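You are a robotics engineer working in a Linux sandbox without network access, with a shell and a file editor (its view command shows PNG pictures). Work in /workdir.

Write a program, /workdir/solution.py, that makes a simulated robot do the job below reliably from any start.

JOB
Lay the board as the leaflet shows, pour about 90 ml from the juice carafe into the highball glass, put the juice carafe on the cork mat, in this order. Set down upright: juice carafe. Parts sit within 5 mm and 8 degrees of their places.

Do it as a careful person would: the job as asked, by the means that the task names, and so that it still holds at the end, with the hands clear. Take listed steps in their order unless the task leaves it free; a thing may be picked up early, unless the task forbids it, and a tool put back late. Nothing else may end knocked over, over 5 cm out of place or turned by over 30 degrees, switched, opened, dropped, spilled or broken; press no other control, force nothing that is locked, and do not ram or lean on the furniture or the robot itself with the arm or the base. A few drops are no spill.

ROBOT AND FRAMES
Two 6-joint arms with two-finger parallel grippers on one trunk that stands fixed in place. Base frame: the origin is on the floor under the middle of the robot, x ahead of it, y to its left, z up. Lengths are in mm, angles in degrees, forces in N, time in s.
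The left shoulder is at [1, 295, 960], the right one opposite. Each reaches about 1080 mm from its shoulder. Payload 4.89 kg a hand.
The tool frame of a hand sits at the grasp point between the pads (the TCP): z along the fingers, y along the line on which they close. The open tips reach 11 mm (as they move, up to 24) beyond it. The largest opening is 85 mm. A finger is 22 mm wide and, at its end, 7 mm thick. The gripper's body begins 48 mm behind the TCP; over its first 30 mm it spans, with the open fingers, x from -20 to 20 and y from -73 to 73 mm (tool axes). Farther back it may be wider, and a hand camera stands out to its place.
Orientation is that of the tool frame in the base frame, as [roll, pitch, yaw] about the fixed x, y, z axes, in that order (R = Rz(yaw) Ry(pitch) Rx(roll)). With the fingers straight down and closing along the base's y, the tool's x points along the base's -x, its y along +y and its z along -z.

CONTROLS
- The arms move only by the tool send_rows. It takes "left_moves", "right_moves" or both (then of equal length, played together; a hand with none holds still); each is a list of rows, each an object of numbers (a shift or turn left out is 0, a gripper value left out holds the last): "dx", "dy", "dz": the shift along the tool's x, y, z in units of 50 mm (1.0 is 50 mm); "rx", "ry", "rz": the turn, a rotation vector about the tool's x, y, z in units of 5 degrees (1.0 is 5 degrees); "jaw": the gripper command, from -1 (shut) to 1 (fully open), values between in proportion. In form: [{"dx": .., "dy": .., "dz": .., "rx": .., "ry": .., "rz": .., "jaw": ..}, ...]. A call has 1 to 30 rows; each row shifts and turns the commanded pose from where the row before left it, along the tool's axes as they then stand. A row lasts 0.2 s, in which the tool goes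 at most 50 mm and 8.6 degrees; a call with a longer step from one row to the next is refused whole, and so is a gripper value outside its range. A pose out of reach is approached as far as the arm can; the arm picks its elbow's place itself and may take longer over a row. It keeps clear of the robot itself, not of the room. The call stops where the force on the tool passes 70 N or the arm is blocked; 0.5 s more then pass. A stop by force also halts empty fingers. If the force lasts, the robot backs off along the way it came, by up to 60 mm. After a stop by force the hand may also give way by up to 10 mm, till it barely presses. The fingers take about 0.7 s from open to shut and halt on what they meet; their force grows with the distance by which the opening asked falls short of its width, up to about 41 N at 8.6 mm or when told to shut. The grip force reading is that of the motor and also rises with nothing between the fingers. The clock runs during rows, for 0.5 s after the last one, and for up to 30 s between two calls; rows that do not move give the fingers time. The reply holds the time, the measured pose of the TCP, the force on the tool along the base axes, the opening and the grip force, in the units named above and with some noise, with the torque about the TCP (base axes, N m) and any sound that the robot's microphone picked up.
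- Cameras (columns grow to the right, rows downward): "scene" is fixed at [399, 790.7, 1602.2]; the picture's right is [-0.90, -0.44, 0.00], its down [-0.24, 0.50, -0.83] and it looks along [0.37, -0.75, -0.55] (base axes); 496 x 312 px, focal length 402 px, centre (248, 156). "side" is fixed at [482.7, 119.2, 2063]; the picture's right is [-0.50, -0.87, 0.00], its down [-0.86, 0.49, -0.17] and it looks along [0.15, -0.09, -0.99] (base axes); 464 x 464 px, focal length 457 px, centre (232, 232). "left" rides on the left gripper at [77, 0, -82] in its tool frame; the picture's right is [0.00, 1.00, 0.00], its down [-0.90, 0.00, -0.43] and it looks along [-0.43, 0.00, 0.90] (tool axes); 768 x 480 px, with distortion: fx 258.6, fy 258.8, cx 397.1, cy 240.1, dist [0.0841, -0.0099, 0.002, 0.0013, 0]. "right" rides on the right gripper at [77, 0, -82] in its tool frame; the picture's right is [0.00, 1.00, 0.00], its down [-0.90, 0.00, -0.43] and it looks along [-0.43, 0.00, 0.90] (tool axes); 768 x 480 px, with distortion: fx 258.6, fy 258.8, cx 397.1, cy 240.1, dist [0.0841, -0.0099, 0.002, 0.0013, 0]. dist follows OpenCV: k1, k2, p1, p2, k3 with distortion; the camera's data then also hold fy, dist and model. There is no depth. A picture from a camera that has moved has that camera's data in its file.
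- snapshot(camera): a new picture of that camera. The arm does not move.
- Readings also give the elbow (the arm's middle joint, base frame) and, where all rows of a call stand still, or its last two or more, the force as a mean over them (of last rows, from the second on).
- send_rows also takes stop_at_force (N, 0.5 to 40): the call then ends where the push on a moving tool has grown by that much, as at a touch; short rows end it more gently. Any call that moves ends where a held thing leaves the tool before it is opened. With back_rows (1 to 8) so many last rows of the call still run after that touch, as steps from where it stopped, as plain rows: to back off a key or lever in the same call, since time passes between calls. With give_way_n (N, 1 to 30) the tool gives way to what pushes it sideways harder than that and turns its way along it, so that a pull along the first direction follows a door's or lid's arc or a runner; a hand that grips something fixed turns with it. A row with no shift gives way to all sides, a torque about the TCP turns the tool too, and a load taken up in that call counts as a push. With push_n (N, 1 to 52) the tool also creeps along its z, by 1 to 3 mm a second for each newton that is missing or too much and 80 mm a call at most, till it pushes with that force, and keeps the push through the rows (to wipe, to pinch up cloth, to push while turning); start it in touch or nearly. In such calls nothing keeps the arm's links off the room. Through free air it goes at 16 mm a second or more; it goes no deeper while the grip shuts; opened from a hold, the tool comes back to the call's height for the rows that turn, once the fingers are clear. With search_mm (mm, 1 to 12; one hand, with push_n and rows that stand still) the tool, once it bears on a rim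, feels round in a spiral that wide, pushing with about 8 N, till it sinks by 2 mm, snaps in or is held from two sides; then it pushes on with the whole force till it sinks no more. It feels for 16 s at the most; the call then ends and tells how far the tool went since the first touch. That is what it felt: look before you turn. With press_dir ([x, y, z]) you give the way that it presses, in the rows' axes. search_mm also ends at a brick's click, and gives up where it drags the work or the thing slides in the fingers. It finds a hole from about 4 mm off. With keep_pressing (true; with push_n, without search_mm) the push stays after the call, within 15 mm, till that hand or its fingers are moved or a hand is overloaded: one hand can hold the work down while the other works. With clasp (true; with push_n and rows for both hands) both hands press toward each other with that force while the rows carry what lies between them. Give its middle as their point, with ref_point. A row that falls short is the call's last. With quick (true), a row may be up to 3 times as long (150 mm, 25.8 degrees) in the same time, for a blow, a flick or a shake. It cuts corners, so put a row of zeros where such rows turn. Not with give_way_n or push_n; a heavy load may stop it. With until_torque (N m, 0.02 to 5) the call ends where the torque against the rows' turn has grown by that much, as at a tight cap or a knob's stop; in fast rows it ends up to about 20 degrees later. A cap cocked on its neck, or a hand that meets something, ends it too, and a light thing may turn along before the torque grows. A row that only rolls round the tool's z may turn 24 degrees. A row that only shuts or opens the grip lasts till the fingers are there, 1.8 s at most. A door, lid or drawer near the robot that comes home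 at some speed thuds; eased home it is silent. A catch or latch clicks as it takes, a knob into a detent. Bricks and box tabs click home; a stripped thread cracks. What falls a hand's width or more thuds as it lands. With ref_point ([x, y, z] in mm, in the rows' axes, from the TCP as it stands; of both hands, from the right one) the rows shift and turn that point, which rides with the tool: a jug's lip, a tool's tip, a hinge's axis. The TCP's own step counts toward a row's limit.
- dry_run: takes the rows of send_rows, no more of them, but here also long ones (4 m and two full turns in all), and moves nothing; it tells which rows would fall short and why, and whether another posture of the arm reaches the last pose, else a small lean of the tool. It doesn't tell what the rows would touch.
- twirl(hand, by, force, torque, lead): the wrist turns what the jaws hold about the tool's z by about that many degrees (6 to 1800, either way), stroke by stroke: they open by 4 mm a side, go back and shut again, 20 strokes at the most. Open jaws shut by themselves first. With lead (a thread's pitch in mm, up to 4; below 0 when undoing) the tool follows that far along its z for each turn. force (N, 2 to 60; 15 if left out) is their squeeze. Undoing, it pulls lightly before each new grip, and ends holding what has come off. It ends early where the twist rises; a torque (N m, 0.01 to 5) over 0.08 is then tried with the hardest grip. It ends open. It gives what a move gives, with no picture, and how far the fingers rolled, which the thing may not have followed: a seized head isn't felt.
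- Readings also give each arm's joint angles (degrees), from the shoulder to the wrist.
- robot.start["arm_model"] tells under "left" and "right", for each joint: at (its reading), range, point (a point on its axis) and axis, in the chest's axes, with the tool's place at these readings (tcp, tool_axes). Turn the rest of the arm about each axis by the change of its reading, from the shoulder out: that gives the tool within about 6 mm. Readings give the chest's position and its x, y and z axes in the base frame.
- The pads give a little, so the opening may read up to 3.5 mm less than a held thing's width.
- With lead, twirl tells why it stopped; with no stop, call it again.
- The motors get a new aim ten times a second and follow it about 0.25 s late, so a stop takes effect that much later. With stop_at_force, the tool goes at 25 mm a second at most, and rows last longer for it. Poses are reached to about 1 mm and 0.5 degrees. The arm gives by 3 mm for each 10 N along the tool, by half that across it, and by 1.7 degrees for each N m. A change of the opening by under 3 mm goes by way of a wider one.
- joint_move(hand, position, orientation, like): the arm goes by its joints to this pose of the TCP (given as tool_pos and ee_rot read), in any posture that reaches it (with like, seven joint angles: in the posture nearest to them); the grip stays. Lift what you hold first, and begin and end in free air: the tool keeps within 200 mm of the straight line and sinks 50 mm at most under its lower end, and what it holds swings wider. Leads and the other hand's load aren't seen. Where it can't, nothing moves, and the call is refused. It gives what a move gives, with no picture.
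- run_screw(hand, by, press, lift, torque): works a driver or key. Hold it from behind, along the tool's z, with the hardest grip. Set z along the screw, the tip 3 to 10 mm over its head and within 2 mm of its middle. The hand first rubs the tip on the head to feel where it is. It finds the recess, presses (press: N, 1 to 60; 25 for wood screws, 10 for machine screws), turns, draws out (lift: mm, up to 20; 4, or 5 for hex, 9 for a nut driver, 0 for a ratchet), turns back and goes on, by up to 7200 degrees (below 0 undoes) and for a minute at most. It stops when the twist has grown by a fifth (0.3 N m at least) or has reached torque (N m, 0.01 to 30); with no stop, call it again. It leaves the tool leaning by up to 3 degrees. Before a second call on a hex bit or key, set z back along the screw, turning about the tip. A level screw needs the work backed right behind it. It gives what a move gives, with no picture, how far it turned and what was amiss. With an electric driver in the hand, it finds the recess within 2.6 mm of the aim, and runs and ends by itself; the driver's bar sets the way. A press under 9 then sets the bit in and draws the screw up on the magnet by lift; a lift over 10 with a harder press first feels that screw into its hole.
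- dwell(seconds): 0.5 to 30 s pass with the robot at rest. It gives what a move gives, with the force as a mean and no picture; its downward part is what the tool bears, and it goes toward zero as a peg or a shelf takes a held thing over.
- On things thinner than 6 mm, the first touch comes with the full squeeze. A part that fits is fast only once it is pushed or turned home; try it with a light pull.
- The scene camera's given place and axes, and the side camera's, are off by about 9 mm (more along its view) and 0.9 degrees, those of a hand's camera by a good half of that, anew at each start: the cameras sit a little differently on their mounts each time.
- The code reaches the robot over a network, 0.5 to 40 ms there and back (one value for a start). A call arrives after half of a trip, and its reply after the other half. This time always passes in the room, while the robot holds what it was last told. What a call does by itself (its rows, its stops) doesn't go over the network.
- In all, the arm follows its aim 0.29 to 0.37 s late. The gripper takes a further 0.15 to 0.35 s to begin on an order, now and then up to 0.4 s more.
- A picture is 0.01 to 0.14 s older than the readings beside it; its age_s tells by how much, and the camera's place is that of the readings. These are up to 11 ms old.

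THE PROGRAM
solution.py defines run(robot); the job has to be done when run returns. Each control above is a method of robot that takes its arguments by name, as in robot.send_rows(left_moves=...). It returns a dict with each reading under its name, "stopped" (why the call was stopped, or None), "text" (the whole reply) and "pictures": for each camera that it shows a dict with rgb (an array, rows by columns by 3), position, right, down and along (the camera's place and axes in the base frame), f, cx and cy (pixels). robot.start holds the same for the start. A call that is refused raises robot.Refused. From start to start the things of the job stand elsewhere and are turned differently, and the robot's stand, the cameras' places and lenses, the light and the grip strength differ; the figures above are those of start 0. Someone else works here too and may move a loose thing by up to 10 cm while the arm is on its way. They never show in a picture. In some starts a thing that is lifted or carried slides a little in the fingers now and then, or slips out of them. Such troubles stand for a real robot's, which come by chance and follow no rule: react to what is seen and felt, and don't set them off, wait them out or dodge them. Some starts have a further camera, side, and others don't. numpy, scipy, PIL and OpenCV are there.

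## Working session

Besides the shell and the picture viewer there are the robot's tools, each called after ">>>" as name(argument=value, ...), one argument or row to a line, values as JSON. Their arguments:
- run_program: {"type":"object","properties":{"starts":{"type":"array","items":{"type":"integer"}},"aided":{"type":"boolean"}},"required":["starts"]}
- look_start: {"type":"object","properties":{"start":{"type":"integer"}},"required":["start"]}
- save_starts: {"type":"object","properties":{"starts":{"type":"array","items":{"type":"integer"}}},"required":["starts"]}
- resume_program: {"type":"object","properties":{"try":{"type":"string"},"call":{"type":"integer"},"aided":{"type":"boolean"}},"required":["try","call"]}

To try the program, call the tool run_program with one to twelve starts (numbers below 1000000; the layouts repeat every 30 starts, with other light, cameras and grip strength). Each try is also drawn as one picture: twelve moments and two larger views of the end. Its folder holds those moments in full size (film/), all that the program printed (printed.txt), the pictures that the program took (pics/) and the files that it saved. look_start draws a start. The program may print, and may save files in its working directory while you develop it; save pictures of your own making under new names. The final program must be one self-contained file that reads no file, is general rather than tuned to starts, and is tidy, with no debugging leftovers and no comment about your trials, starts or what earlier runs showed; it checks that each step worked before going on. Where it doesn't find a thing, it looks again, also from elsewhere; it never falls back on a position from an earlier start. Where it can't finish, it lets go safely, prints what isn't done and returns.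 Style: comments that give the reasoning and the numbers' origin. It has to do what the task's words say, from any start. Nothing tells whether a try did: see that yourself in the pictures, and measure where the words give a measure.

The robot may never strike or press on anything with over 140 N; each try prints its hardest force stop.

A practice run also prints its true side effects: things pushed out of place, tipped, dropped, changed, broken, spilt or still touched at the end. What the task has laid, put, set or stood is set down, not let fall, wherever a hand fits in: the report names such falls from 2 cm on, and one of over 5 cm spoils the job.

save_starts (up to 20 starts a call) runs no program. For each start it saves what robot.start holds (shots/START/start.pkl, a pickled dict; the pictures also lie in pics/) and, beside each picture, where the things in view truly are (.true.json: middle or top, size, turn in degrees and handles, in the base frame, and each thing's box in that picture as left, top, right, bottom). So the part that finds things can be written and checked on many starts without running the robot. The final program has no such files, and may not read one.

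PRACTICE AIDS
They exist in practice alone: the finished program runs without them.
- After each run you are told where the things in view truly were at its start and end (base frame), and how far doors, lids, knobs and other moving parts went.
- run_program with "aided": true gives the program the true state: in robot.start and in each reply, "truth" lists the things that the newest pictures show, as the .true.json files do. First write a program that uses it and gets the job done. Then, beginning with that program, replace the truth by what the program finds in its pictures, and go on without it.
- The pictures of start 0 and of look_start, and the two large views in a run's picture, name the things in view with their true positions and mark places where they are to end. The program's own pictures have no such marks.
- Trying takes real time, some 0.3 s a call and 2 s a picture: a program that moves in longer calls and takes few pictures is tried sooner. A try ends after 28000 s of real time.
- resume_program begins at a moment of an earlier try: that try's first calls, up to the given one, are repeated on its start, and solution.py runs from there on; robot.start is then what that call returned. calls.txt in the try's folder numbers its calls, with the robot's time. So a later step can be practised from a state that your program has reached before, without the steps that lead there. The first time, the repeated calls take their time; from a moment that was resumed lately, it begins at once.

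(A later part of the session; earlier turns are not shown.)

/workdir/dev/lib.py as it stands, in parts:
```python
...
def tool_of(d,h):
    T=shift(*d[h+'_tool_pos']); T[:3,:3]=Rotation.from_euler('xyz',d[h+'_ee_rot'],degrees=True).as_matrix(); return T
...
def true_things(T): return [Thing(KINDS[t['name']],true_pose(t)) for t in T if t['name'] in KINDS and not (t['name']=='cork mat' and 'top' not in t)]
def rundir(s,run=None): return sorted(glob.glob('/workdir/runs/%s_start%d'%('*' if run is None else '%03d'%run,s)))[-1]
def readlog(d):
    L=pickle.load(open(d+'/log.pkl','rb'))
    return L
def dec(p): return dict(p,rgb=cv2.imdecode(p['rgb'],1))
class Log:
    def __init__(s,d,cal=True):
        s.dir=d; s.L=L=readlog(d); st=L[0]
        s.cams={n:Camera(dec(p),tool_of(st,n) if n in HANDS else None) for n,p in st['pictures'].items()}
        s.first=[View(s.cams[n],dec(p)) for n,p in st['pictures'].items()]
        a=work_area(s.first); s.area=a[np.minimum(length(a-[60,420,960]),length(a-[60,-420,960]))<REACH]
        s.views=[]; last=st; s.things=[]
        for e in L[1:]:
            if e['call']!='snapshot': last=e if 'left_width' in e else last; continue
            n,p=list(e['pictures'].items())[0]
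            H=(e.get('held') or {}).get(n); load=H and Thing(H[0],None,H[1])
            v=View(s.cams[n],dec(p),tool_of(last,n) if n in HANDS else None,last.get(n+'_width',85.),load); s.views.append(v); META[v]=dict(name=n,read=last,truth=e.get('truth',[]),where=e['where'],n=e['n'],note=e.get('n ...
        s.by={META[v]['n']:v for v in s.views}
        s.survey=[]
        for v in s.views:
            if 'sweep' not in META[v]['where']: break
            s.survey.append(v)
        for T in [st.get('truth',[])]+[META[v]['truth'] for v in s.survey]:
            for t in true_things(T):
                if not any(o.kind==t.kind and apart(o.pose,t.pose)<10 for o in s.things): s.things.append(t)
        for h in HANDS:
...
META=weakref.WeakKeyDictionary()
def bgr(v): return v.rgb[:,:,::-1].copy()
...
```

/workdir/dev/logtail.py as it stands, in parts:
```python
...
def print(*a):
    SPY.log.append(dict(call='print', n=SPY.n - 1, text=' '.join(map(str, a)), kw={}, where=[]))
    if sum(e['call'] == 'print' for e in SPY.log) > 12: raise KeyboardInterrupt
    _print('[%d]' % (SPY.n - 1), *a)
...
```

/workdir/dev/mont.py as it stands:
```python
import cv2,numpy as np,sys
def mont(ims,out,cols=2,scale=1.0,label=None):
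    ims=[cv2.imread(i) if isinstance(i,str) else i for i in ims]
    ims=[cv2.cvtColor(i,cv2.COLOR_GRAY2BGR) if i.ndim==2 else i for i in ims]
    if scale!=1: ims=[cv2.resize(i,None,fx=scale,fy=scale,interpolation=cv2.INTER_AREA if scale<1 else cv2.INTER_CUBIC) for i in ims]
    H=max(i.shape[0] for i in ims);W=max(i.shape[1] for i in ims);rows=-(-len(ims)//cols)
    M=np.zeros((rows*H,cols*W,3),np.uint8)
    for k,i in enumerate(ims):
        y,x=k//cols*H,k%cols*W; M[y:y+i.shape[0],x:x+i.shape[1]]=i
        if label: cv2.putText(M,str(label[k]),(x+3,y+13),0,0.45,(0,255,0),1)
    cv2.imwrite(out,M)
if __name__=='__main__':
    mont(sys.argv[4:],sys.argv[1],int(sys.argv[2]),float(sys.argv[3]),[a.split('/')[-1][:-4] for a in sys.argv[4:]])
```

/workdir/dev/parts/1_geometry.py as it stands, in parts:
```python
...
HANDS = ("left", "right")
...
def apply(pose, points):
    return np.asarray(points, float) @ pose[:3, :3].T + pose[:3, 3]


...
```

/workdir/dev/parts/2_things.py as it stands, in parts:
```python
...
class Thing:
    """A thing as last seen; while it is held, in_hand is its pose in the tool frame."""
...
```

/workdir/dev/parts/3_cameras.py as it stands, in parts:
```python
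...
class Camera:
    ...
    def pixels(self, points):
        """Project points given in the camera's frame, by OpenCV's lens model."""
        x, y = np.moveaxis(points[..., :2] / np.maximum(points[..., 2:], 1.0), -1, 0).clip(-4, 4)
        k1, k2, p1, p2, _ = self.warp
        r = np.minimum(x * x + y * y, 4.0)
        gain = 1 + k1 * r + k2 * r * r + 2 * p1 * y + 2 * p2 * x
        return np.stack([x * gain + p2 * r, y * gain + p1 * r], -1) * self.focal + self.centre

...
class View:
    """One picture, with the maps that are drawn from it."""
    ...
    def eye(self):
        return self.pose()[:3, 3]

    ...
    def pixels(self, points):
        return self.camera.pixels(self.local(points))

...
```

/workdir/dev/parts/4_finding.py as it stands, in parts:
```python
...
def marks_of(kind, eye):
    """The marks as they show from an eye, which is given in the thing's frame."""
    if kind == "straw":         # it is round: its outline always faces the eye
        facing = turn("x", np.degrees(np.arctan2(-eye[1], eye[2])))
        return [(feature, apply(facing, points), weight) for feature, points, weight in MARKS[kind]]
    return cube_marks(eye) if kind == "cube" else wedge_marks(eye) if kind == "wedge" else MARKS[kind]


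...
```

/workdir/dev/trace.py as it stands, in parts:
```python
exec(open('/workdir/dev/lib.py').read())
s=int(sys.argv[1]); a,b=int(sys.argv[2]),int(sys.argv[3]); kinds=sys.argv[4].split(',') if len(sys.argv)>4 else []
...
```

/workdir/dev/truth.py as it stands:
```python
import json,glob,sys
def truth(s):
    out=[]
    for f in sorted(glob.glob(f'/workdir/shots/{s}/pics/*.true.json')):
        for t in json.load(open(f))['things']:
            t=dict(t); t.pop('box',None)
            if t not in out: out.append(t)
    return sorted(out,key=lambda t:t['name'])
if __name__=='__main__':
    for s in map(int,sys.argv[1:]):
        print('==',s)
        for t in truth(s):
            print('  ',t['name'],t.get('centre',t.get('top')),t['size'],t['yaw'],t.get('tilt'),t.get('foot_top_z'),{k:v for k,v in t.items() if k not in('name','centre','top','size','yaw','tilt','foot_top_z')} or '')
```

```bash
cd /workdir && python3 - <<'E'
p='dev/lib.py'; s=open(p).read()
s=s.replace("""            v=View(s.cams[n],dec(p),tool_of(last,n) if n in HANDS else None,last.get(n+'_width',85.)); s.views.append(v); META[v]=dict(name=n,read=last,truth=e.get('truth',[]),where=e['where'],n=e['n'],note=e.get('note'))""",
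"""            H=(e.get('held') or {}).get(n); load=H and Thing(H[0],None,H[1])
            v=View(s.cams[n],dec(p),tool_of(last,n) if n in HANDS else None,last.get(n+'_width',85.),load); s.views.append(v); META[v]=dict(name=n,read=last,truth=e.get('truth',[]),where=e['where'],n=e['n'],note=e.get('note'),held=e.get('held'),belief=[Thing(*b) for b in e.get('belief',[])],tool=tool_of(last,n) if n in HANDS else None)
        s.by={META[v]['n']:v for v in s.views}""")
open(p,'w').write(s)
E
ls runs/015_start61 runs/015_start61/film; cat runs/015_start61/printed.txt; python3 dev/trace.py 61 300 380 straw,carafe
```

```text
runs/015_start61:
calls.txt
film
film.png
log.pkl
pics
printed.txt
solution.py

runs/015_start61/film:
00_0s.png
01_27s.png
02_55s.png
03_111s.png
04_146s.png
05_183s.png
06_230s.png
07_295s.png
08_366s.png
09_478s.png
10_596s.png
11_723s.png
[88] Once more: the glass did not show where it had been.
[158] Once more: the glass did not show where it had been.
[222] Once more: the glass did not show where it had been.
[244] Once more: the right arm stopped on its way: stopped in row 8 (right hand): the held thing left the tool; the commanded pose is now the measured one.
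[277] Once more: the board did not show where it had been.
[312] Once more: the board did not show where it had been.
[322] Once more: the straw ended -8 mm over its place.
[332] Once more: the straw ended -13 mm over its place.
[357] The carafe does not show well in the fingers.
[361] The carafe does not show well in the fingers.
[364] The carafe does not show well in the fingers.
[370] The carafe does not show well in the fingers.
real 995 cpu 86 sim 723 calls 374
300 advance/put/carry_over/go/move R21 t584 [ 583.3 23.8 1174.9] l20 y78 w7.6 g30 F[ 0.2 0.2 -0.1]
301 advance/put/carry_over/go/move R10 t587 [ 667.7 96.2 1024.7] l20 y78 w7.6 g30 F[-0.1 -0.9 0.5]
302 ut/carry_over/check_load/snap/rest R1 t588 [ 667.7 96. 1024.7] l20 y78 w7.6 g31 F[ 1.1 -0.3 0.6]
303 nce/put/carry_over/check_load/snap SNAP straw[ 668. 99. 1005.] y-102 carafe[741. -95. 945.] y-131
304 /confirm/search/look_round/go/move R14 t592 [ 713.5 94.1 1203.2] l20 y78 w7.6 g31 F[ 0.6 -0.3 -0.2]
305 onfirm/search/look_round/snap/rest R1 t592 [ 713.4 94.1 1203.3] l20 y78 w7.6 g31 F[ 0.2 0.1 -0.6]
306 put/confirm/search/look_round/snap SNAP straw[ 714. 97. 1183.] y-102 carafe[741. -95. 945.] y-131
307 /confirm/search/look_round/go/move R12 t596 [ 535.4 120.6 1128.7] l20 y78 w7.6 g31 F[-0.1 -0.8 -0.8]
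308 onfirm/search/look_round/snap/rest R1 t597 [ 535.5 120.6 1128.6] l20 y78 w7.6 g31 F[ 0.7 0.5 -0.5]
309 put/confirm/search/look_round/snap SNAP straw[ 536. 123. 1108.] y-102 carafe[741. -95. 945.] y-131
310 /confirm/search/look_round/go/move R17 t601 [ 715.2 90.6 1202.5] l20 y-12 w7.6 g31 F[ 0.1 -0.8 -1. ]
311 onfirm/search/look_round/snap/rest R1 t602 [ 715.1 90.6 1202.6] l20 y-12 w7.6 g31 F[ 0.1 -0.4 -0.4]
312 put/confirm/search/look_round/snap SNAP straw[ 718. 90. 1182.] y168 carafe[741. -95. 945.] y-131
   >> Once more: the board did not show where it had been.
313 rest L4 t605 [ 359.7 503.2 1273.2] l0 y-0 w31.4 g0 F[-0.1 0.8 0. ]
314 advance/put/carry_over/go/move R25 t611 [ 667. 95.3 1038.3] l14 y78 w7.6 g31 F[0.5 0.5 0. ]
315 ut/carry_over/check_load/snap/rest R1 t612 [ 667.1 95.4 1037.8] l14 y78 w7.6 g30 F[0. 0.3 0.2]
316 nce/put/carry_over/check_load/snap SNAP straw[ 667. 96. 1018.] y-102 carafe[741. -95. 945.] y-131
317 advance/put/lower/move R7 t614 [ 666.4 88.9 1028.8] l27 y79 w7.6 g30 F[ 0.1 0.4 -1. ]
318 advance/put/lower/feel R19 t618 [ 666.8 90. 1001.2] l26 y79 w7.6 g30 F[ 0.7 -0.5 0.2]
319 nce/put/lower/check_load/snap/rest R1 t619 [ 666.7 90. 1001.1] l26 y79 w7.6 g30 F[-0.5 -0.2 0.5]
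320 advance/put/lower/check_load/snap SNAP straw[668. 95. 981.] y-101 carafe[741. -95. 945.] y-131
321 advance/put/lower/move R5 t621 [ 666.5 90. 1028.7] l26 y79 w7.6 g31 F[0.7 0. 0.3]
322 advance/put/lower/move R3 t622 [ 666.3 90.5 1046.9] l26 y79 w7.6 g30 F[-0.7 0.8 -0.2]
   >> Once more: the straw ended -8 mm over its place.
323 rest L4 t624 [ 359.7 503.2 1273.2] l0 y-0 w31.4 g0 F[ 0.2 -0.1 0.1]
324 advance/put/carry_over/go/move R6 t626 [ 665.9 87.9 1047.5] l38 y79 w7.6 g30 F[ 0.1 -0.5 0. ]
325 ut/carry_over/check_load/snap/rest R1 t627 [ 665.8 87.9 1047.6] l38 y79 w7.6 g31 F[ 0.3 -0.2 -0.2]
326 nce/put/carry_over/check_load/snap SNAP straw[ 667. 97. 1029.] y-101 carafe[741. -95. 945.] y-131
327 advance/put/lower/move R3 t628 [ 666.5 88.7 1031.2] l41 y79 w7.6 g31 F[ 0.3 -0.7 -0.7]
328 advance/put/lower/feel R19 t633 [ 666.2 88.6 1003.6] l41 y79 w7.6 g31 F[0.3 1.3 1.7]
329 nce/put/lower/check_load/snap/rest R1 t634 [ 666.2 88.5 1003.4] l41 y79 w7.6 g31 F[0.1 0.4 1.5]
330 advance/put/lower/check_load/snap SNAP straw[668. 98. 986.] y-101 carafe[741. -95. 945.] y-131
331 advance/put/lower/move R5 t636 [ 666.1 87.6 1031.2] l41 y79 w7.6 g30 F[-0.1 -0.8 0.1]
332 advance/put/lower/move R3 t637 [ 666.1 87.8 1048.9] l41 y79 w7.6 g31 F[ 0.9 1. -0.1]
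   >> Once more: the straw ended -13 mm over its place.
333 rest L4 t638 [ 359.7 503.2 1273.2] l0 y-0 w31.4 g0 F[ 0.3 -0.4 -0.1]
334 advance/put/carry_over/go/move R5 t640 [ 665.7 82.9 1053. ] l51 y78 w7.6 g31 F[-0.6 0. 0. ]
335 ut/carry_over/check_load/snap/rest R1 t641 [ 665.6 83. 1053. ] l51 y78 w7.6 g30 F[-1.1 0.6 -0.3]
336 nce/put/carry_over/check_load/snap SNAP straw[ 668. 95. 1038.] y-102 carafe[741. -95. 945.] y-131
337 advance/put/lower/move R3 t643 [ 663.7 77.6 1040.9] l51 y78 w7.6 g31 F[ 0.3 -0.2 0.1]
338 advance/put/lower/feel R19 t647 [ 664.1 78.2 1016.1] l51 y78 w7.6 g31 F[0. 1.8 0.4] STOP stopped in row 19 (right hand): the force on the tool changed by as mu
339 nce/put/lower/check_load/snap/rest R1 t648 [ 664.1 78.1 1016.3] l52 y78 w7.6 g31 F[-0.2 2.1 0.7]
340 advance/put/lower/check_load/snap SNAP straw[ 667. 91. 1001.] y-102 carafe[741. -95. 945.] y-131
341 advance/put/let_go/jaws R1 t650 [ 664. 77.2 1016.4] l52 y78 w15.7 g0 F[ 0.2 -0.5 0.4]
342 advance/put/let_go/move R8 t652 [ 653.4 23.6 1059.9] l52 y78 w15.7 g0 F[ 0. -0.1 -0.4]
343 advance/put/snap/rest R1 t653 [ 653.4 23.8 1059.8] l52 y78 w15.7 g0 F[ 0. -0.7 0. ]
344 advance/put/snap SNAP straw[669. 100. 964.] y-102 carafe[741. -95. 945.] y-131
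345 advance/fetch/pick/jaws R1 t655 [ 653.4 23.8 1059.8] l52 y78 w85.3 g0 F[-0.4 -0.2 -0.5]
346 advance/fetch/pick/go/move R30 t662 [ 703.2 -23.3 1116.7] l17 y-24 w85.3 g0 F[-0.2 0.6 0.4]
347 advance/fetch/pick/go/move R14 t666 [ 727.8 -46.2 1115. ] l45 y-74 w85.3 g0 F[ 0.7 -1.1 0. ]
348 advance/fetch/pick/snap/rest R1 t667 [ 727.8 -46.2 1115. ] l45 y-74 w85.3 g0 F[ 0.5 -0.3 -0.9]
349 advance/fetch/pick/snap SNAP straw[669. 100. 964.] y-102 carafe[741. -95. 945.] y-131
350 advance/fetch/pick/move R5 t668 [ 726.3 -60.4 1107.6] l45 y-68 w85.3 g0 F[-0.1 0.2 -0.4]
351 advance/fetch/pick/feel R20 t673 [ 742.5 -99.5 1065.5] l45 y-68 w85.3 g0 F[ 0.8 0.2 -0.4]
352 advance/fetch/pick/take/jaws R1 t675 [ 742.5 -99.5 1065.4] l45 y-68 w57.3 g38 F[ 0.2 -0.6 1. ]
353 advance/fetch/pick/take/rest R1 t676 [ 742.5 -99.5 1065.4] l45 y-68 w57.3 g38 F[ 0.6 -0.1 -0.8]
354 advance/fetch/pick/move R8 t679 [ 742.4 -100. 1105.2] l45 y-68 w57.3 g38 F[-0.2 -0.3 -3.9]
355 advance/pour/carry_over/go/move R21 t684 [ 644.1 173.2 1135.9] l45 y34 w57.1 g36 F[ 0. 0. -4.1]
356 ur/carry_over/check_load/snap/rest R1 t684 [ 644.1 173.2 1135.9] l45 y34 w57.1 g37 F[ 0.5 -0.7 -3.8]
357 ce/pour/carry_over/check_load/snap SNAP straw[669. 100. 964.] y-102 carafe[640. 170. 997.] y-33
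   >> The carafe does not show well in the fingers.
358 advance/pour/gauge/move R1 t686 [ 644.4 173.4 1135. ] l45 y34 w57.1 g37 F[-0.2 -0.9 -3.5]
359 advance/pour/gauge/rest R5 t687 [ 644.7 173.6 1135.1] l45 y34 w57.1 g37 F[ 0.5 0.5 -3.4]
360 ce/pour/gauge/check_load/snap/rest R1 t688 [ 644.7 173.6 1135.1] l45 y34 w57.1 g36 F[-0.7 0.5 -4.2]
361 advance/pour/gauge/check_load/snap SNAP straw[669. 100. 964.] y-102 carafe[641. 171. 996.] y-33
   >> The carafe does not show well in the fingers.
362 advance/pour/tip R18 t693 [ 681.5 159.2 1138.3] l41 y17 w57.1 g36 F[ 0.1 -0.9 -3.6]
363 advance/pour/check_load/snap/rest R1 t694 [ 681.4 159.2 1138.1] l41 y17 w57.1 g37 F[ 0.2 0.8 -4. ]
364 advance/pour/check_load/snap SNAP straw[669. 100. 964.] y-102 carafe[ 630. 175. 1027.] y-30
   >> The carafe does not show well in the fingers.
365 advance/pour/tip R30 t701 [ 684.8 158.5 1140. ] l48 y14 w57.1 g36 F[ 0.8 0. -4.3]
366 advance/pour/tip R30 t707 [ 689.5 156.5 1145.3] l56 y9 w57.1 g37 F[ 0.3 0. -2.8]
367 advance/pour/tip R14 t711 [ 691.3 155.7 1147.4] l60 y7 w57.1 g36 F[-0.3 0.7 -1.9]
368 advance/pour/rest R15 t714 [ 691.5 155.8 1147.9] l60 y7 w57.1 g37 F[ 0.3 -0.1 -2.1]
369 advance/pour/check_load/snap/rest R1 t716 [ 691.5 155.8 1147.9] l60 y7 w57.1 g36 F[-0.4 -0.7 -3.3]
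370 advance/pour/check_load/snap SNAP straw[679. 96. 971.] y-110 carafe[ 629. 176. 1094.] y-24
   >> The carafe does not show well in the fingers.
371 advance/pour/tip R28 t722 [ 643.4 173.3 1132.7] l45 y34 w57.1 g36 F[-0.1 0.5 -1.8]
372 advance/pour/check_load/snap/rest R1 t723 [ 643.5 173.4 1132.6] l45 y35 w57.1 g36 F[ 0.9 0.5 -2.1]
373 advance/pour/check_load/snap SNAP straw[679. 96. 971.] y-110 carafe[640. 171. 993.] y-33
   >> The carafe does not show well in the fingers.
```

```bash
cd /workdir && cat > dev/show.py <<'E'
exec(open('/workdir/dev/lib.py').read())
# show.py START n1,n2,.. [kinds]: the pictures with believed (green) and true (blue) marks
s=int(sys.argv[1]); G=Log(rundir(s,int(os.environ['RUN']) if 'RUN' in os.environ else None)); kinds=sys.argv[3].split(',') if len(sys.argv)>3 else []
ims=[]
for n in map(int,sys.argv[2].split(',')):
    v=G.by[n]; M=META[v]; im=np.uint8(np.clip(bgr(v)/np.exp(v.camera.white[::-1])*190,0,255))
    bel=[t for t in M['belief'] if t.in_hand is None]+[Thing(H[0],tool_of(M['read'],h)@H[1]) for h,H in M['held'].items() if H]
    for T,col in ((bel,(0,220,0)),(true_things(M['truth']) if 'NOTRUE' not in os.environ else [],(255,0,0))):
        for t in T:
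            if t.kind in kinds:
                for f,pts,_ in marks_of(t.kind,apply(np.linalg.inv(t.pose),v.eye())):
                    if f=='edge':
                        for q in v.pixels(apply(t.pose,pts.mean(1))): cv2.circle(im,tuple(q.round().astype(int).tolist()),1,col,-1)
    cv2.putText(im,str(n),(5,20),0,.7,(0,0,255),2); ims.append(im)
while len(ims)%2: ims.append(0*ims[0])
cv2.imwrite('/workdir/v/show.png',np.vstack([np.hstack(ims[i:i+2]) for i in range(0,len(ims),2)]))
E
python3 dev/show.py 61 349,357,364,370 carafe,glass; python3 dev/trace.py 61 349 373 glass | grep SNAP
```

```text
349 advance/fetch/pick/snap SNAP glass[738. 138. 960.] y138
357 ce/pour/carry_over/check_load/snap SNAP glass[738. 138. 960.] y138
361 advance/pour/gauge/check_load/snap SNAP glass[738. 138. 960.] y138
364 advance/pour/check_load/snap SNAP glass[738. 138. 960.] y138
370 advance/pour/check_load/snap SNAP glass[738. 138. 960.] y138
373 advance/pour/check_load/snap SNAP glass[738. 138. 960.] y138
```

View /workdir/v/show.png

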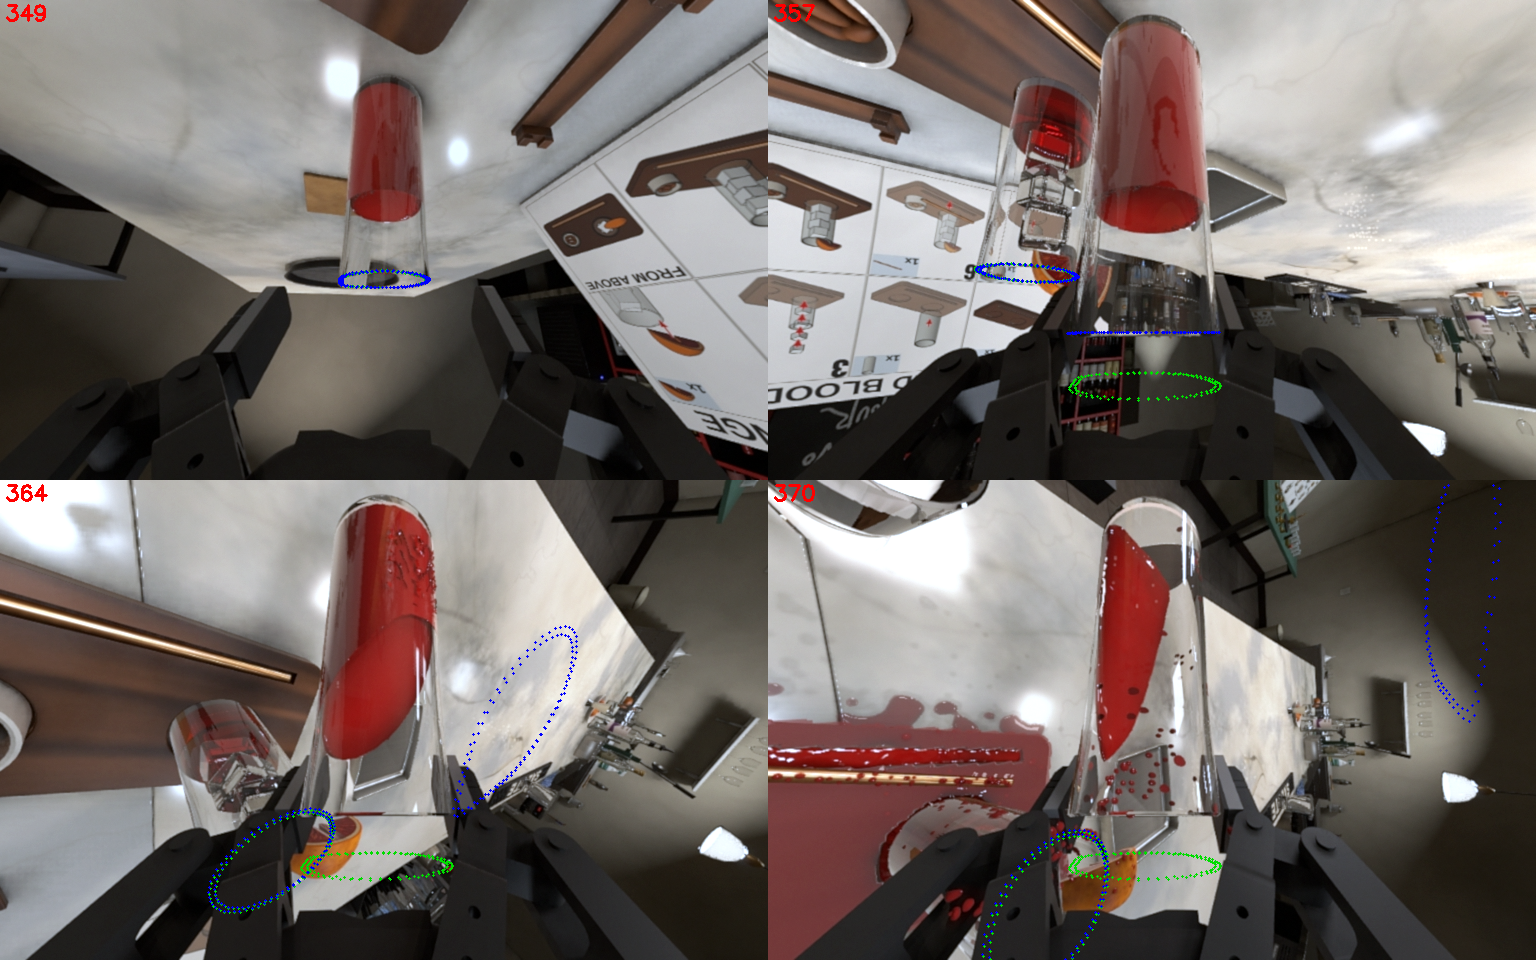

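```bash
cd /workdir && cat runs/015_start63/printed.txt; python3 dev/trace.py 63 300 460 carafe | grep -v "snap/rest" | cut -c1-150 | awk 'NR>8' | head -90
```

```text
[163] Once more: the glass did not show where it had been.
[219] Once more: the board did not show where it had been.
[262] Poured 29 ml.
[284] Poured 19 ml.
[306] Poured 19 ml.
[328] Poured 18 ml.
[350] Poured 48 ml.
[372] Poured 81 ml.
[394] Poured 100 ml.
real 1329 cpu 80 sim 811 calls 446
310 advance/pour/gauge/move L1 t581 [ 733. -81.6 1136.5] l38 y41 w57.1 g31 F[ 0.2 -0.7 -3.6]
311 advance/pour/gauge/rest L5 t583 [ 733. -81.6 1136.5] l38 y41 w57.1 g31 F[ 0.2 0.2 -3. ]
313 advance/pour/gauge/check_load/snap SNAP carafe[ 739. -76. 1011.] y62
314 advance/pour/tip L18 t588 [ 748. -54.8 1121.2] l20 y46 w57.1 g30 F[-0.3 -0.9 -0.8]
316 advance/pour/check_load/snap SNAP carafe[ 734. -85. 1013.] y64
317 advance/pour/tip L30 t595 [ 745.5 -56.2 1128.7] l30 y47 w57.1 g30 F[-0.5 -0.6 -3.1]
318 advance/pour/tip L29 t602 [ 748. -54.5 1135. ] l41 y48 w57.1 g31 F[-1. 0.1 -2.7]
319 advance/pour/rest L15 t605 [ 748. -54.6 1135. ] l41 y48 w57.1 g30 F[-0.5 -0.1 -2.8]
321 advance/pour/check_load/snap SNAP carafe[ 728. -95. 1061.] y64
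322 advance/pour/tip L26 t612 [ 722.2 -92.3 1136.5] l38 y40 w57.1 g30 F[ 0.8 -0.6 -2.8]
324 advance/pour/check_load/snap SNAP carafe[ 729. -87. 1011.] y61
325 advance/pour/gauge/move L3 t614 [ 732.3 -83.6 1137.1] l38 y40 w57.1 g31 F[ 0.3 0.3 -2.5]
326 advance/pour/gauge/rest L5 t616 [ 732.2 -83.8 1137.3] l38 y40 w57.1 g31 F[ 0.2 -0.4 -3.5]
328 advance/pour/gauge/check_load/snap SNAP carafe[ 738. -79. 1012.] y61
   >> Poured 18 ml.
329 advance/pour/carry_over/go/move L3 t618 [ 732.7 -82.3 1137. ] l38 y41 w57.1 g30 F[-1.1 1.2 -3.3]
331 ce/pour/carry_over/check_load/snap SNAP carafe[ 739. -77. 1012.] y62
332 advance/pour/gauge/move L1 t620 [ 732.5 -83.3 1137.3] l38 y41 w57.1 g30 F[-0.6 0.3 -2.7]
333 advance/pour/gauge/rest L5 t622 [ 732.5 -83.2 1137.3] l38 y41 w57.1 g30 F[ 0.8 0.1 -2.4]
335 advance/pour/gauge/check_load/snap SNAP carafe[ 739. -78. 1012.] y62
336 advance/pour/tip L18 t627 [ 746.8 -54.6 1123.3] l20 y46 w57.1 g30 F[-1.6 -1.3 -0.5]
338 advance/pour/check_load/snap SNAP carafe[ 733. -84. 1014.] y64
339 advance/pour/tip L30 t634 [ 746.1 -57.3 1122. ] l36 y46 w56.5 g30 F[-0.6 -0.5 -1.5]
340 advance/pour/tip L29 t641 [ 747.8 -55. 1128.9] l47 y47 w56.5 g30 F[-0.2 1.2 -2.5]
341 advance/pour/rest L15 t644 [ 747.8 -55.2 1128.9] l47 y47 w56.5 g30 F[-0.7 0. -3.3]
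343 advance/pour/check_load/snap SNAP carafe[ 727. -96. 1059.] y63
344 advance/pour/tip L26 t651 [ 723.7 -89.2 1134.8] l25 y41 w56.5 g30 F[ 0. -0.7 -2.3]
346 advance/pour/check_load/snap SNAP carafe[ 725. -89. 1013.] y60
347 advance/pour/gauge/move L1 t653 [ 723.6 -90.4 1132.6] l25 y41 w56.5 g30 F[-0.7 0.3 -3. ]
348 advance/pour/gauge/rest L5 t654 [ 723.7 -90.3 1132.6] l25 y41 w56.5 g29 F[-0.3 -0.8 -2.7]
350 advance/pour/gauge/check_load/snap SNAP carafe[ 724. -90. 1011.] y60
   >> Poured 48 ml.
351 advance/pour/carry_over/go/move L3 t656 [ 723.9 -90.3 1132.7] l25 y40 w56.5 g30 F[ 1.2 0.3 -1.9]
353 ce/pour/carry_over/check_load/snap SNAP carafe[ 725. -90. 1011.] y60
354 advance/pour/gauge/move L1 t658 [ 720. -92. 1133.4] l24 y40 w56.5 g30 F[ 0.6 -0.1 -2.7]
355 advance/pour/gauge/rest L5 t660 [ 720.6 -91.9 1133.9] l25 y40 w56.5 g30 F[ 0.2 -0.8 -2.8]
357 advance/pour/gauge/check_load/snap SNAP carafe[ 721. -92. 1012.] y60
358 advance/pour/tip L18 t665 [ 739.2 -60.6 1129.4] l29 y44 w56.5 g30 F[ 0.3 -0.3 -2.6]
360 advance/pour/check_load/snap SNAP carafe[ 721. -94. 1030.] y61
361 advance/pour/tip L30 t673 [ 741.3 -59.9 1129.9] l41 y45 w56.5 g30 F[ 0.5 -0.2 -3.1]
362 advance/pour/tip L29 t679 [ 742.3 -58.8 1137.3] l52 y46 w56.5 g30 F[ 0. -0.2 -3.1]
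363 advance/pour/rest L15 t683 [ 742.3 -58.9 1137.2] l52 y46 w56.5 g29 F[ 0.2 -0.1 -2.1]
365 advance/pour/check_load/snap SNAP carafe[ 719. -100. 1077.] y61
366 advance/pour/tip L26 t689 [ 719.9 -93.8 1133.1] l24 y40 w56.5 g29 F[ 0.4 -0.5 -2.4]
368 advance/pour/check_load/snap SNAP carafe[ 720. -94. 1011.] y60
369 advance/pour/gauge/move L1 t691 [ 722.2 -92.1 1132.8] l25 y40 w56.5 g30 F[ 0.2 -0.4 -2.8]
370 advance/pour/gauge/rest L5 t693 [ 722.2 -92.2 1132.8] l25 y40 w56.5 g30 F[ 0.5 0.5 -2.3]
372 advance/pour/gauge/check_load/snap SNAP carafe[ 722. -92. 1011.] y60
   >> Poured 81 ml.
373 advance/pour/carry_over/go/move L3 t695 [ 723.7 -89. 1132.5] l25 y40 w56.5 g30 F[ 0.1 -0.5 -2.4]
375 ce/pour/carry_over/check_load/snap SNAP carafe[ 724. -89. 1011.] y60
376 advance/pour/gauge/move L1 t697 [ 726.3 -87.8 1132. ] l25 y40 w56.5 g30 F[ 1.1 0.1 -3.2]
377 advance/pour/gauge/rest L5 t698 [ 726.3 -87.9 1132. ] l25 y40 w56.5 g30 F[-0.3 -0.2 -2.6]
379 advance/pour/gauge/check_load/snap SNAP carafe[ 727. -87. 1010.] y60
380 advance/pour/tip L18 t704 [ 742.8 -59.8 1124.8] l30 y44 w56.5 g30 F[ 0.4 -0.5 -2.4]
382 advance/pour/check_load/snap SNAP carafe[ 725. -93. 1026.] y61
383 advance/pour/tip L30 t711 [ 745. -58.6 1122.1] l40 y45 w56.2 g28 F[ 0.2 -0.6 0.7]
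384 advance/pour/tip L29 t718 [ 747.4 -57.1 1129.5] l51 y46 w56.2 g28 F[-0.5 -0.3 -2.9]
385 advance/pour/rest L15 t721 [ 747.5 -57. 1128.9] l51 y46 w56.2 g29 F[-0.2 -0.3 -2.7]
387 advance/pour/check_load/snap SNAP carafe[ 726. -98. 1059.] y62
388 advance/pour/tip L26 t728 [ 723.4 -89.2 1132.1] l20 y40 w56.2 g28 F[-0.3 -0.2 -3.2]
390 advance/pour/check_load/snap SNAP carafe[ 722. -90. 1011.] y58
391 advance/pour/gauge/move L2 t730 [ 718.5 -94.6 1134.7] l20 y40 w56.2 g29 F[-0.5 0. -2.7]
392 advance/pour/gauge/rest L5 t732 [ 718.4 -94.8 1134.5] l20 y40 w56.2 g28 F[-0.6 -0.6 -1.2]
394 advance/pour/gauge/check_load/snap SNAP carafe[ 717. -96. 1013.] y58
   >> Poured 100 ml.
395 e/put/set_aside/carry_over/go/move L9 t735 [ 723.9 -139.6 1104.8] l20 y10 w56.2 g28 F[-0.9 -0.2 -1.9]
397 t_aside/carry_over/check_load/snap SNAP carafe[ 722. -140. 983.] y28
398 advance/put/set_aside/move L4 t738 [ 727.4 -139.2 1084.6] l20 y10 w56.2 g29 F[-0.3 -0.2 -1.9]
399 advance/put/set_aside/feel L17 t741 [ 727.4 -139. 1066.6] l20 y10 w56.2 g28 F[ 0.3 0.6 -2. ] STOP stopped in row 15 (left hand): the force on the 
400 advance/put/set_aside/let_go/jaws L1 t742 [ 727.5 -139. 1066.7] l20 y10 w78.8 g0 F[-0.4 -0.7 0.8]
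401 advance/put/set_aside/let_go/move L8 t744 [ 704.1 -143.7 1132.3] l20 y10 w78.8 g0 F[0.1 1.2 0.2]
403 advance/put/set_aside/snap SNAP carafe[ 727. -140. 945.] y28
404 advance/fetch/pick/park/go/move L20 t751 [ 356.8 502.4 1277.9] l0 y0 w78.8 g0 F[-1. 0.3 0. ]
405 advance/fetch/pick/jaws R1 t752 [ 355.8 -504. 1274. ] l0 y-0 w84.6 g0 F[-0.5 -0.5 -0.3]
406 advance/fetch/pick/go/move R16 t756 [ 723.2 -139.8 1132.4] l0 y24 w84.6 g0 F[ 0.7 -0.8 0. ]
408 advance/fetch/pick/snap SNAP carafe[ 727. -140. 945.] y28
409 advance/fetch/pick/move R2 t758 [ 725.8 -140.4 1122.7] l0 y27 w84.6 g0 F[ 0. -0.8 1.1]
410 advance/fetch/pick/feel R20 t763 [ 727. -141.6 1064.4] l0 y26 w84.6 g0 F[0.2 0.5 0.3]
411 advance/fetch/pick/take/jaws R1 t764 [ 726.9 -141.3 1064.6] l0 y26 w57.5 g30 F[ 0.9 1. -0.2]
412 advance/fetch/pick/take/rest R1 t765 [ 726.9 -141.3 1064.6] l0 y26 w57.5 g30 F[-0.7 0.2 0.6]
413 advance/fetch/pick/move R8 t767 [ 726.7 -141.3 1103. ] l0 y26 w57.5 g30 F[-0.3 -0.5 -2.3]
414 advance/put/carry_over/go/move R9 t770 [ 719.9 -260.4 1108.6] l0 y15 w57.5 g30 F[ 0.3 -0.1 -2.6]
416 nce/put/carry_over/check_load/snap SNAP carafe[ 720. -260. 989.] y17
417 advance/put/lower/move R4 t772 [ 723.4 -259.5 1085.3] l2 y15 w57.5 g30 F[ 0.2 0.5 -2.6]
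418 advance/put/lower/feel R16 t775 [ 724. -259.2 1071.5] l2 y15 w57.5 g31 F[ 0.6 0. -2.2] STOP stopped in row 13 (right hand): the force on the tool 
420 advance/put/lower/check_load/snap SNAP carafe[ 726. -259. 951.] y17
421 advance/put/let_go/jaws R1 t778 [ 723.5 -259.2 1071.7] l2 y15 w78.0 g0 F[ 0.6 -0.2 -0.3]
422 advance/put/let_go/move R8 t780 [ 721.6 -259.8 1141.8] l2 y15 w78.0 g0 F[0.2 1.1 0. ]
424 advance/put/snap SNAP carafe[ 728. -257. 951.] y17
```

```bash
cd /workdir && cat > dev/t_car.py <<'E'
exec(open('/workdir/dev/lib.py').read())
s=int(sys.argv[1]); L=readlog(rundir(s,int(os.environ['RUN']) if 'RUN' in os.environ else None)); last=L[0]; first=True
for e in L:
    if 'left_width' in e: last=e
    if e['call']=='print': print('  >>',e['text'])
    if e['call']!='snapshot': continue
    for h,H in e['held'].items():
        if H and H[0]=='carafe':
            t=[t for t in e['truth'] if t['name']=='juice carafe']
            if not t: continue
            t=t[0]; P=tool_of(last,h); B=P@H[1]
            if first: print(t,[g for g in e['truth'] if g['name']=='highball glass']); first=False
            print(e['n'],e['where'][-3],'true c',apply(np.linalg.inv(P),t['centre']).round(1),'bel',apply(H[1],(0,0,72.5)).round(1),'tilt',t['tilt'],'bel %.1f'%np.degrees(np.arccos(min(B[2,2],1))),'w',last[h+'_width'],'Fz',last[h+'_ft_force'][2])
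E
python3 dev/t_car.py 63
```

```text
  >> Once more: the glass did not show where it had been.
  >> Once more: the board did not show where it had been.
{'name': 'juice carafe', 'centre': [714.0, -99.0, 1086.0], 'size': [58.0, 58.0, 145.0], 'yaw': 152.0, 'tilt': 0, 'foot_top_z': [1013.0, 1158.0]} [{'name': 'highball glass', 'centre': [764.0, -11.0, 1032.0], 'size': [59.0, 59.0, 145.0], 'yaw': 33.0, 'tilt': 0, 'foot_top_z': [960.0, 1105.0]}]
243 carry_over true c [23.5 -0.2 42.3] bel [23.2 -0.  43.1] tilt 0 bel 0.1 w 57.1 Fz -4.4
247 gauge true c [23.6 -0.  42.5] bel [15.7  0.  45. ] tilt 3 bel 0.2 w 57.1 Fz -3.4
250 pour true c [23.6  0.  42.8] bel [17.9  0.  44. ] tilt 49 bel 51.8 w 57.1 Fz -4.0
255 pour true c [22.8  0.4 42.7] bel [22.7  0.  45.2] tilt 70 bel 75.2 w 57.1 Fz -2.4
258 pour true c [23.2  0.8 42.8] bel [19.9 -0.  45.3] tilt 9 bel 0.1 w 57.1 Fz -2.2
262 gauge true c [23.5  0.6 42.9] bel [30.4  0.  38.1] tilt 9 bel 0.2 w 57.1 Fz -2.6
  >> Poured 29 ml.
265 carry_over true c [23.1  0.7 42.3] bel [43.1  0.  29.6] tilt 8 bel 0.3 w 57.1 Fz -2.7
269 gauge true c [23.4  0.4 42.5] bel [48.7  0.  25.9] tilt 8 bel 0.4 w 57.1 Fz -2.6
272 pour true c [22.9  0.4 43.4] bel [48.2  0.  26.2] tilt 44 bel 51.8 w 57.1 Fz 0.2
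277 pour true c [23.1 -0.6 42.7] bel [40.1  0.  31.6] tilt 67 bel 75.4 w 57.1 Fz -2.5
280 pour true c [23.5 -0.5 42.8] bel [31.2  0.  37.6] tilt 9 bel 0.1 w 57.1 Fz -2.8
284 gauge true c [23.  -0.  43.2] bel [44.5  0.  28.8] tilt 9 bel 0.2 w 57.1 Fz -4.6
  >> Poured 19 ml.
287 carry_over true c [23.2  0.4 43.2] bel [49.3  0.  25.6] tilt 9 bel 0.3 w 57.1 Fz -2.6
291 gauge true c [22.9 -0.2 42.9] bel [48.6  0.  26.1] tilt 9 bel 0.3 w 57.1 Fz -2.9
294 pour true c [22.7  0.3 42.9] bel [49.8  0.  25.3] tilt 44 bel 51.8 w 57.1 Fz -0.6
299 pour true c [22.6  0.1 43.2] bel [41.   0.  31.2] tilt 67 bel 75.2 w 57.1 Fz -2.8
302 pour true c [22.9  0.6 42.5] bel [33.2  0.  36.4] tilt 9 bel 0.3 w 57.1 Fz -3.5
306 gauge true c [22.9 -0.1 43. ] bel [46.   0.  27.8] tilt 9 bel 0.2 w 57.1 Fz -3.1
  >> Poured 19 ml.
309 carry_over true c [23.4  0.3 43. ] bel [49.   0.  25.9] tilt 9 bel 0.2 w 57.1 Fz -2.9
313 gauge true c [23.3  0.2 43.3] bel [50.3  0.  25. ] tilt 9 bel 0.2 w 57.1 Fz -4.1
316 pour true c [23.5 -0.1 42.4] bel [49.6  0.  25.5] tilt 44 bel 51.6 w 57.1 Fz -0.7
321 pour true c [23.2  0.5 43.6] bel [42.2  0.  30.5] tilt 67 bel 75.4 w 57.1 Fz -2.9
324 pour true c [23.7 -0.2 42.9] bel [37.7  0.  33.5] tilt 9 bel 0.4 w 57.1 Fz -2.9
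328 gauge true c [23.8 -0.1 42.7] bel [48.6  0.  26.2] tilt 9 bel 0.1 w 57.1 Fz -2.3
  >> Poured 18 ml.
331 carry_over true c [23.1 -0.1 43. ] bel [49.8  0.  25.4] tilt 9 bel 0.2 w 57.1 Fz -3.3
335 gauge true c [23.1 -0.2 43.3] bel [49.2  0.  25.8] tilt 9 bel 0.0 w 57.1 Fz -1.9
338 pour true c [22.5  0.3 43.2] bel [48.4  0.  26.3] tilt 43 bel 51.6 w 57.1 Fz 0.2
343 pour true c [20.1 -0.5 44.5] bel [42.5  0.  29.1] tilt 69 bel 75.2 w 56.5 Fz -2.7
346 pour true c [19.4 -0.2 44.6] bel [31.5  0.  36.3] tilt 1 bel 0.4 w 56.5 Fz -3.6
350 gauge true c [19.9  0.3 44.3] bel [29.4  0.  37.6] tilt 1 bel 0.4 w 56.5 Fz -3.0
  >> Poured 48 ml.
353 carry_over true c [19.7 -0.3 44.5] bel [29.9  0.  37.2] tilt 1 bel 0.3 w 56.5 Fz -2.0
357 gauge true c [20.  -0.5 44.6] bel [27.  0. 39.] tilt 1 bel 0.1 w 56.5 Fz -3.4
360 pour true c [19.7 -0.3 44.6] bel [29.1  0.  37.8] tilt 51 bel 51.8 w 56.5 Fz -3.5
365 pour true c [20.5 -0.1 44.3] bel [28.6  0.  38.2] tilt 75 bel 75.1 w 56.5 Fz -2.4
368 pour true c [20.6  0.2 44.9] bel [25.9  0.  39.7] tilt 0 bel 0.3 w 56.5 Fz -2.5
372 gauge true c [20.4  0.2 44.3] bel [28.4  0.  38.3] tilt 1 bel 0.1 w 56.5 Fz -3.1
  >> Poured 81 ml.
375 carry_over true c [20.  -0.3 44.1] bel [30.8  0.  36.5] tilt 1 bel 0.2 w 56.5 Fz -2.6
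379 gauge true c [19.8  0.1 44.8] bel [33.5  0.  34.7] tilt 1 bel 0.3 w 56.5 Fz -2.7
382 pour true c [19.5 -0.4 44.5] bel [33.7  0.  35. ] tilt 51 bel 51.6 w 56.5 Fz -2.5
387 pour true c [17.9 -0.3 45.6] bel [38.6  0.  31.3] tilt 69 bel 75.1 w 56.2 Fz -2.8
390 pour true c [17.9  0.4 45.3] bel [26.4  0.  39.1] tilt 0 bel 0.4 w 56.2 Fz -2.2
394 gauge true c [18.3 -0.2 46. ] bel [20.7  0.  43. ] tilt 0 bel 0.2 w 56.2 Fz -2.7
  >> Poured 100 ml.
397 carry_over true c [18.2 -0.2 45.4] bel [20.   0.  43.4] tilt 0 bel 0.2 w 56.2 Fz -2.4
416 carry_over true c [-0.3  0.3 47.5] bel [ 0.   0.  46.1] tilt 1 bel 0.1 w 57.5 Fz -3.6
420 lower true c [-0.4 -0.2 47.5] bel [ 5.8  0.  45.1] tilt 2 bel 0.2 w 57.5 Fz -2.0
436 carry_over true c [ 0.4  0.4 44. ] bel [ 0.   0.  46.1] tilt 0 bel 0.0 w 57.0 Fz -2.9
440 lower true c [ 0.8  0.2 44.1] bel [ 0.2  0.  44.8] tilt 0 bel 0.1 w 57.0 Fz -2.5
```

```bash
cd /workdir && python3 dev/trace.py 63 226 262 carafe | grep SNAP | cut -c1-100
```

```text
227 advance/put/lower/check_load/snap SNAP carafe[ 607. -177. 945.] y60
231 advance/put/snap SNAP carafe[ 607. -177. 945.] y60
235 advance/fetch/pick/snap SNAP carafe[ 607. -177. 945.] y60
243 ce/pour/carry_over/check_load/snap SNAP carafe[ 714. -99. 1013.] y62
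247 advance/pour/gauge/check_load/snap SNAP carafe[ 709. -103. 1010.] y62
250 advance/pour/check_load/snap SNAP carafe[ 711. -99. 1040.] y63
255 advance/pour/check_load/snap SNAP carafe[ 718. -94. 1083.] y63
258 advance/pour/check_load/snap SNAP carafe[ 713. -101. 1009.] y62
262 advance/pour/gauge/check_load/snap SNAP carafe[ 721. -91. 1010.] y62
```

```bash
cd /workdir && NOTRUE=1 python3 dev/show.py 63 243,250,255,262,394,416 none
```

```text
(no output)
```

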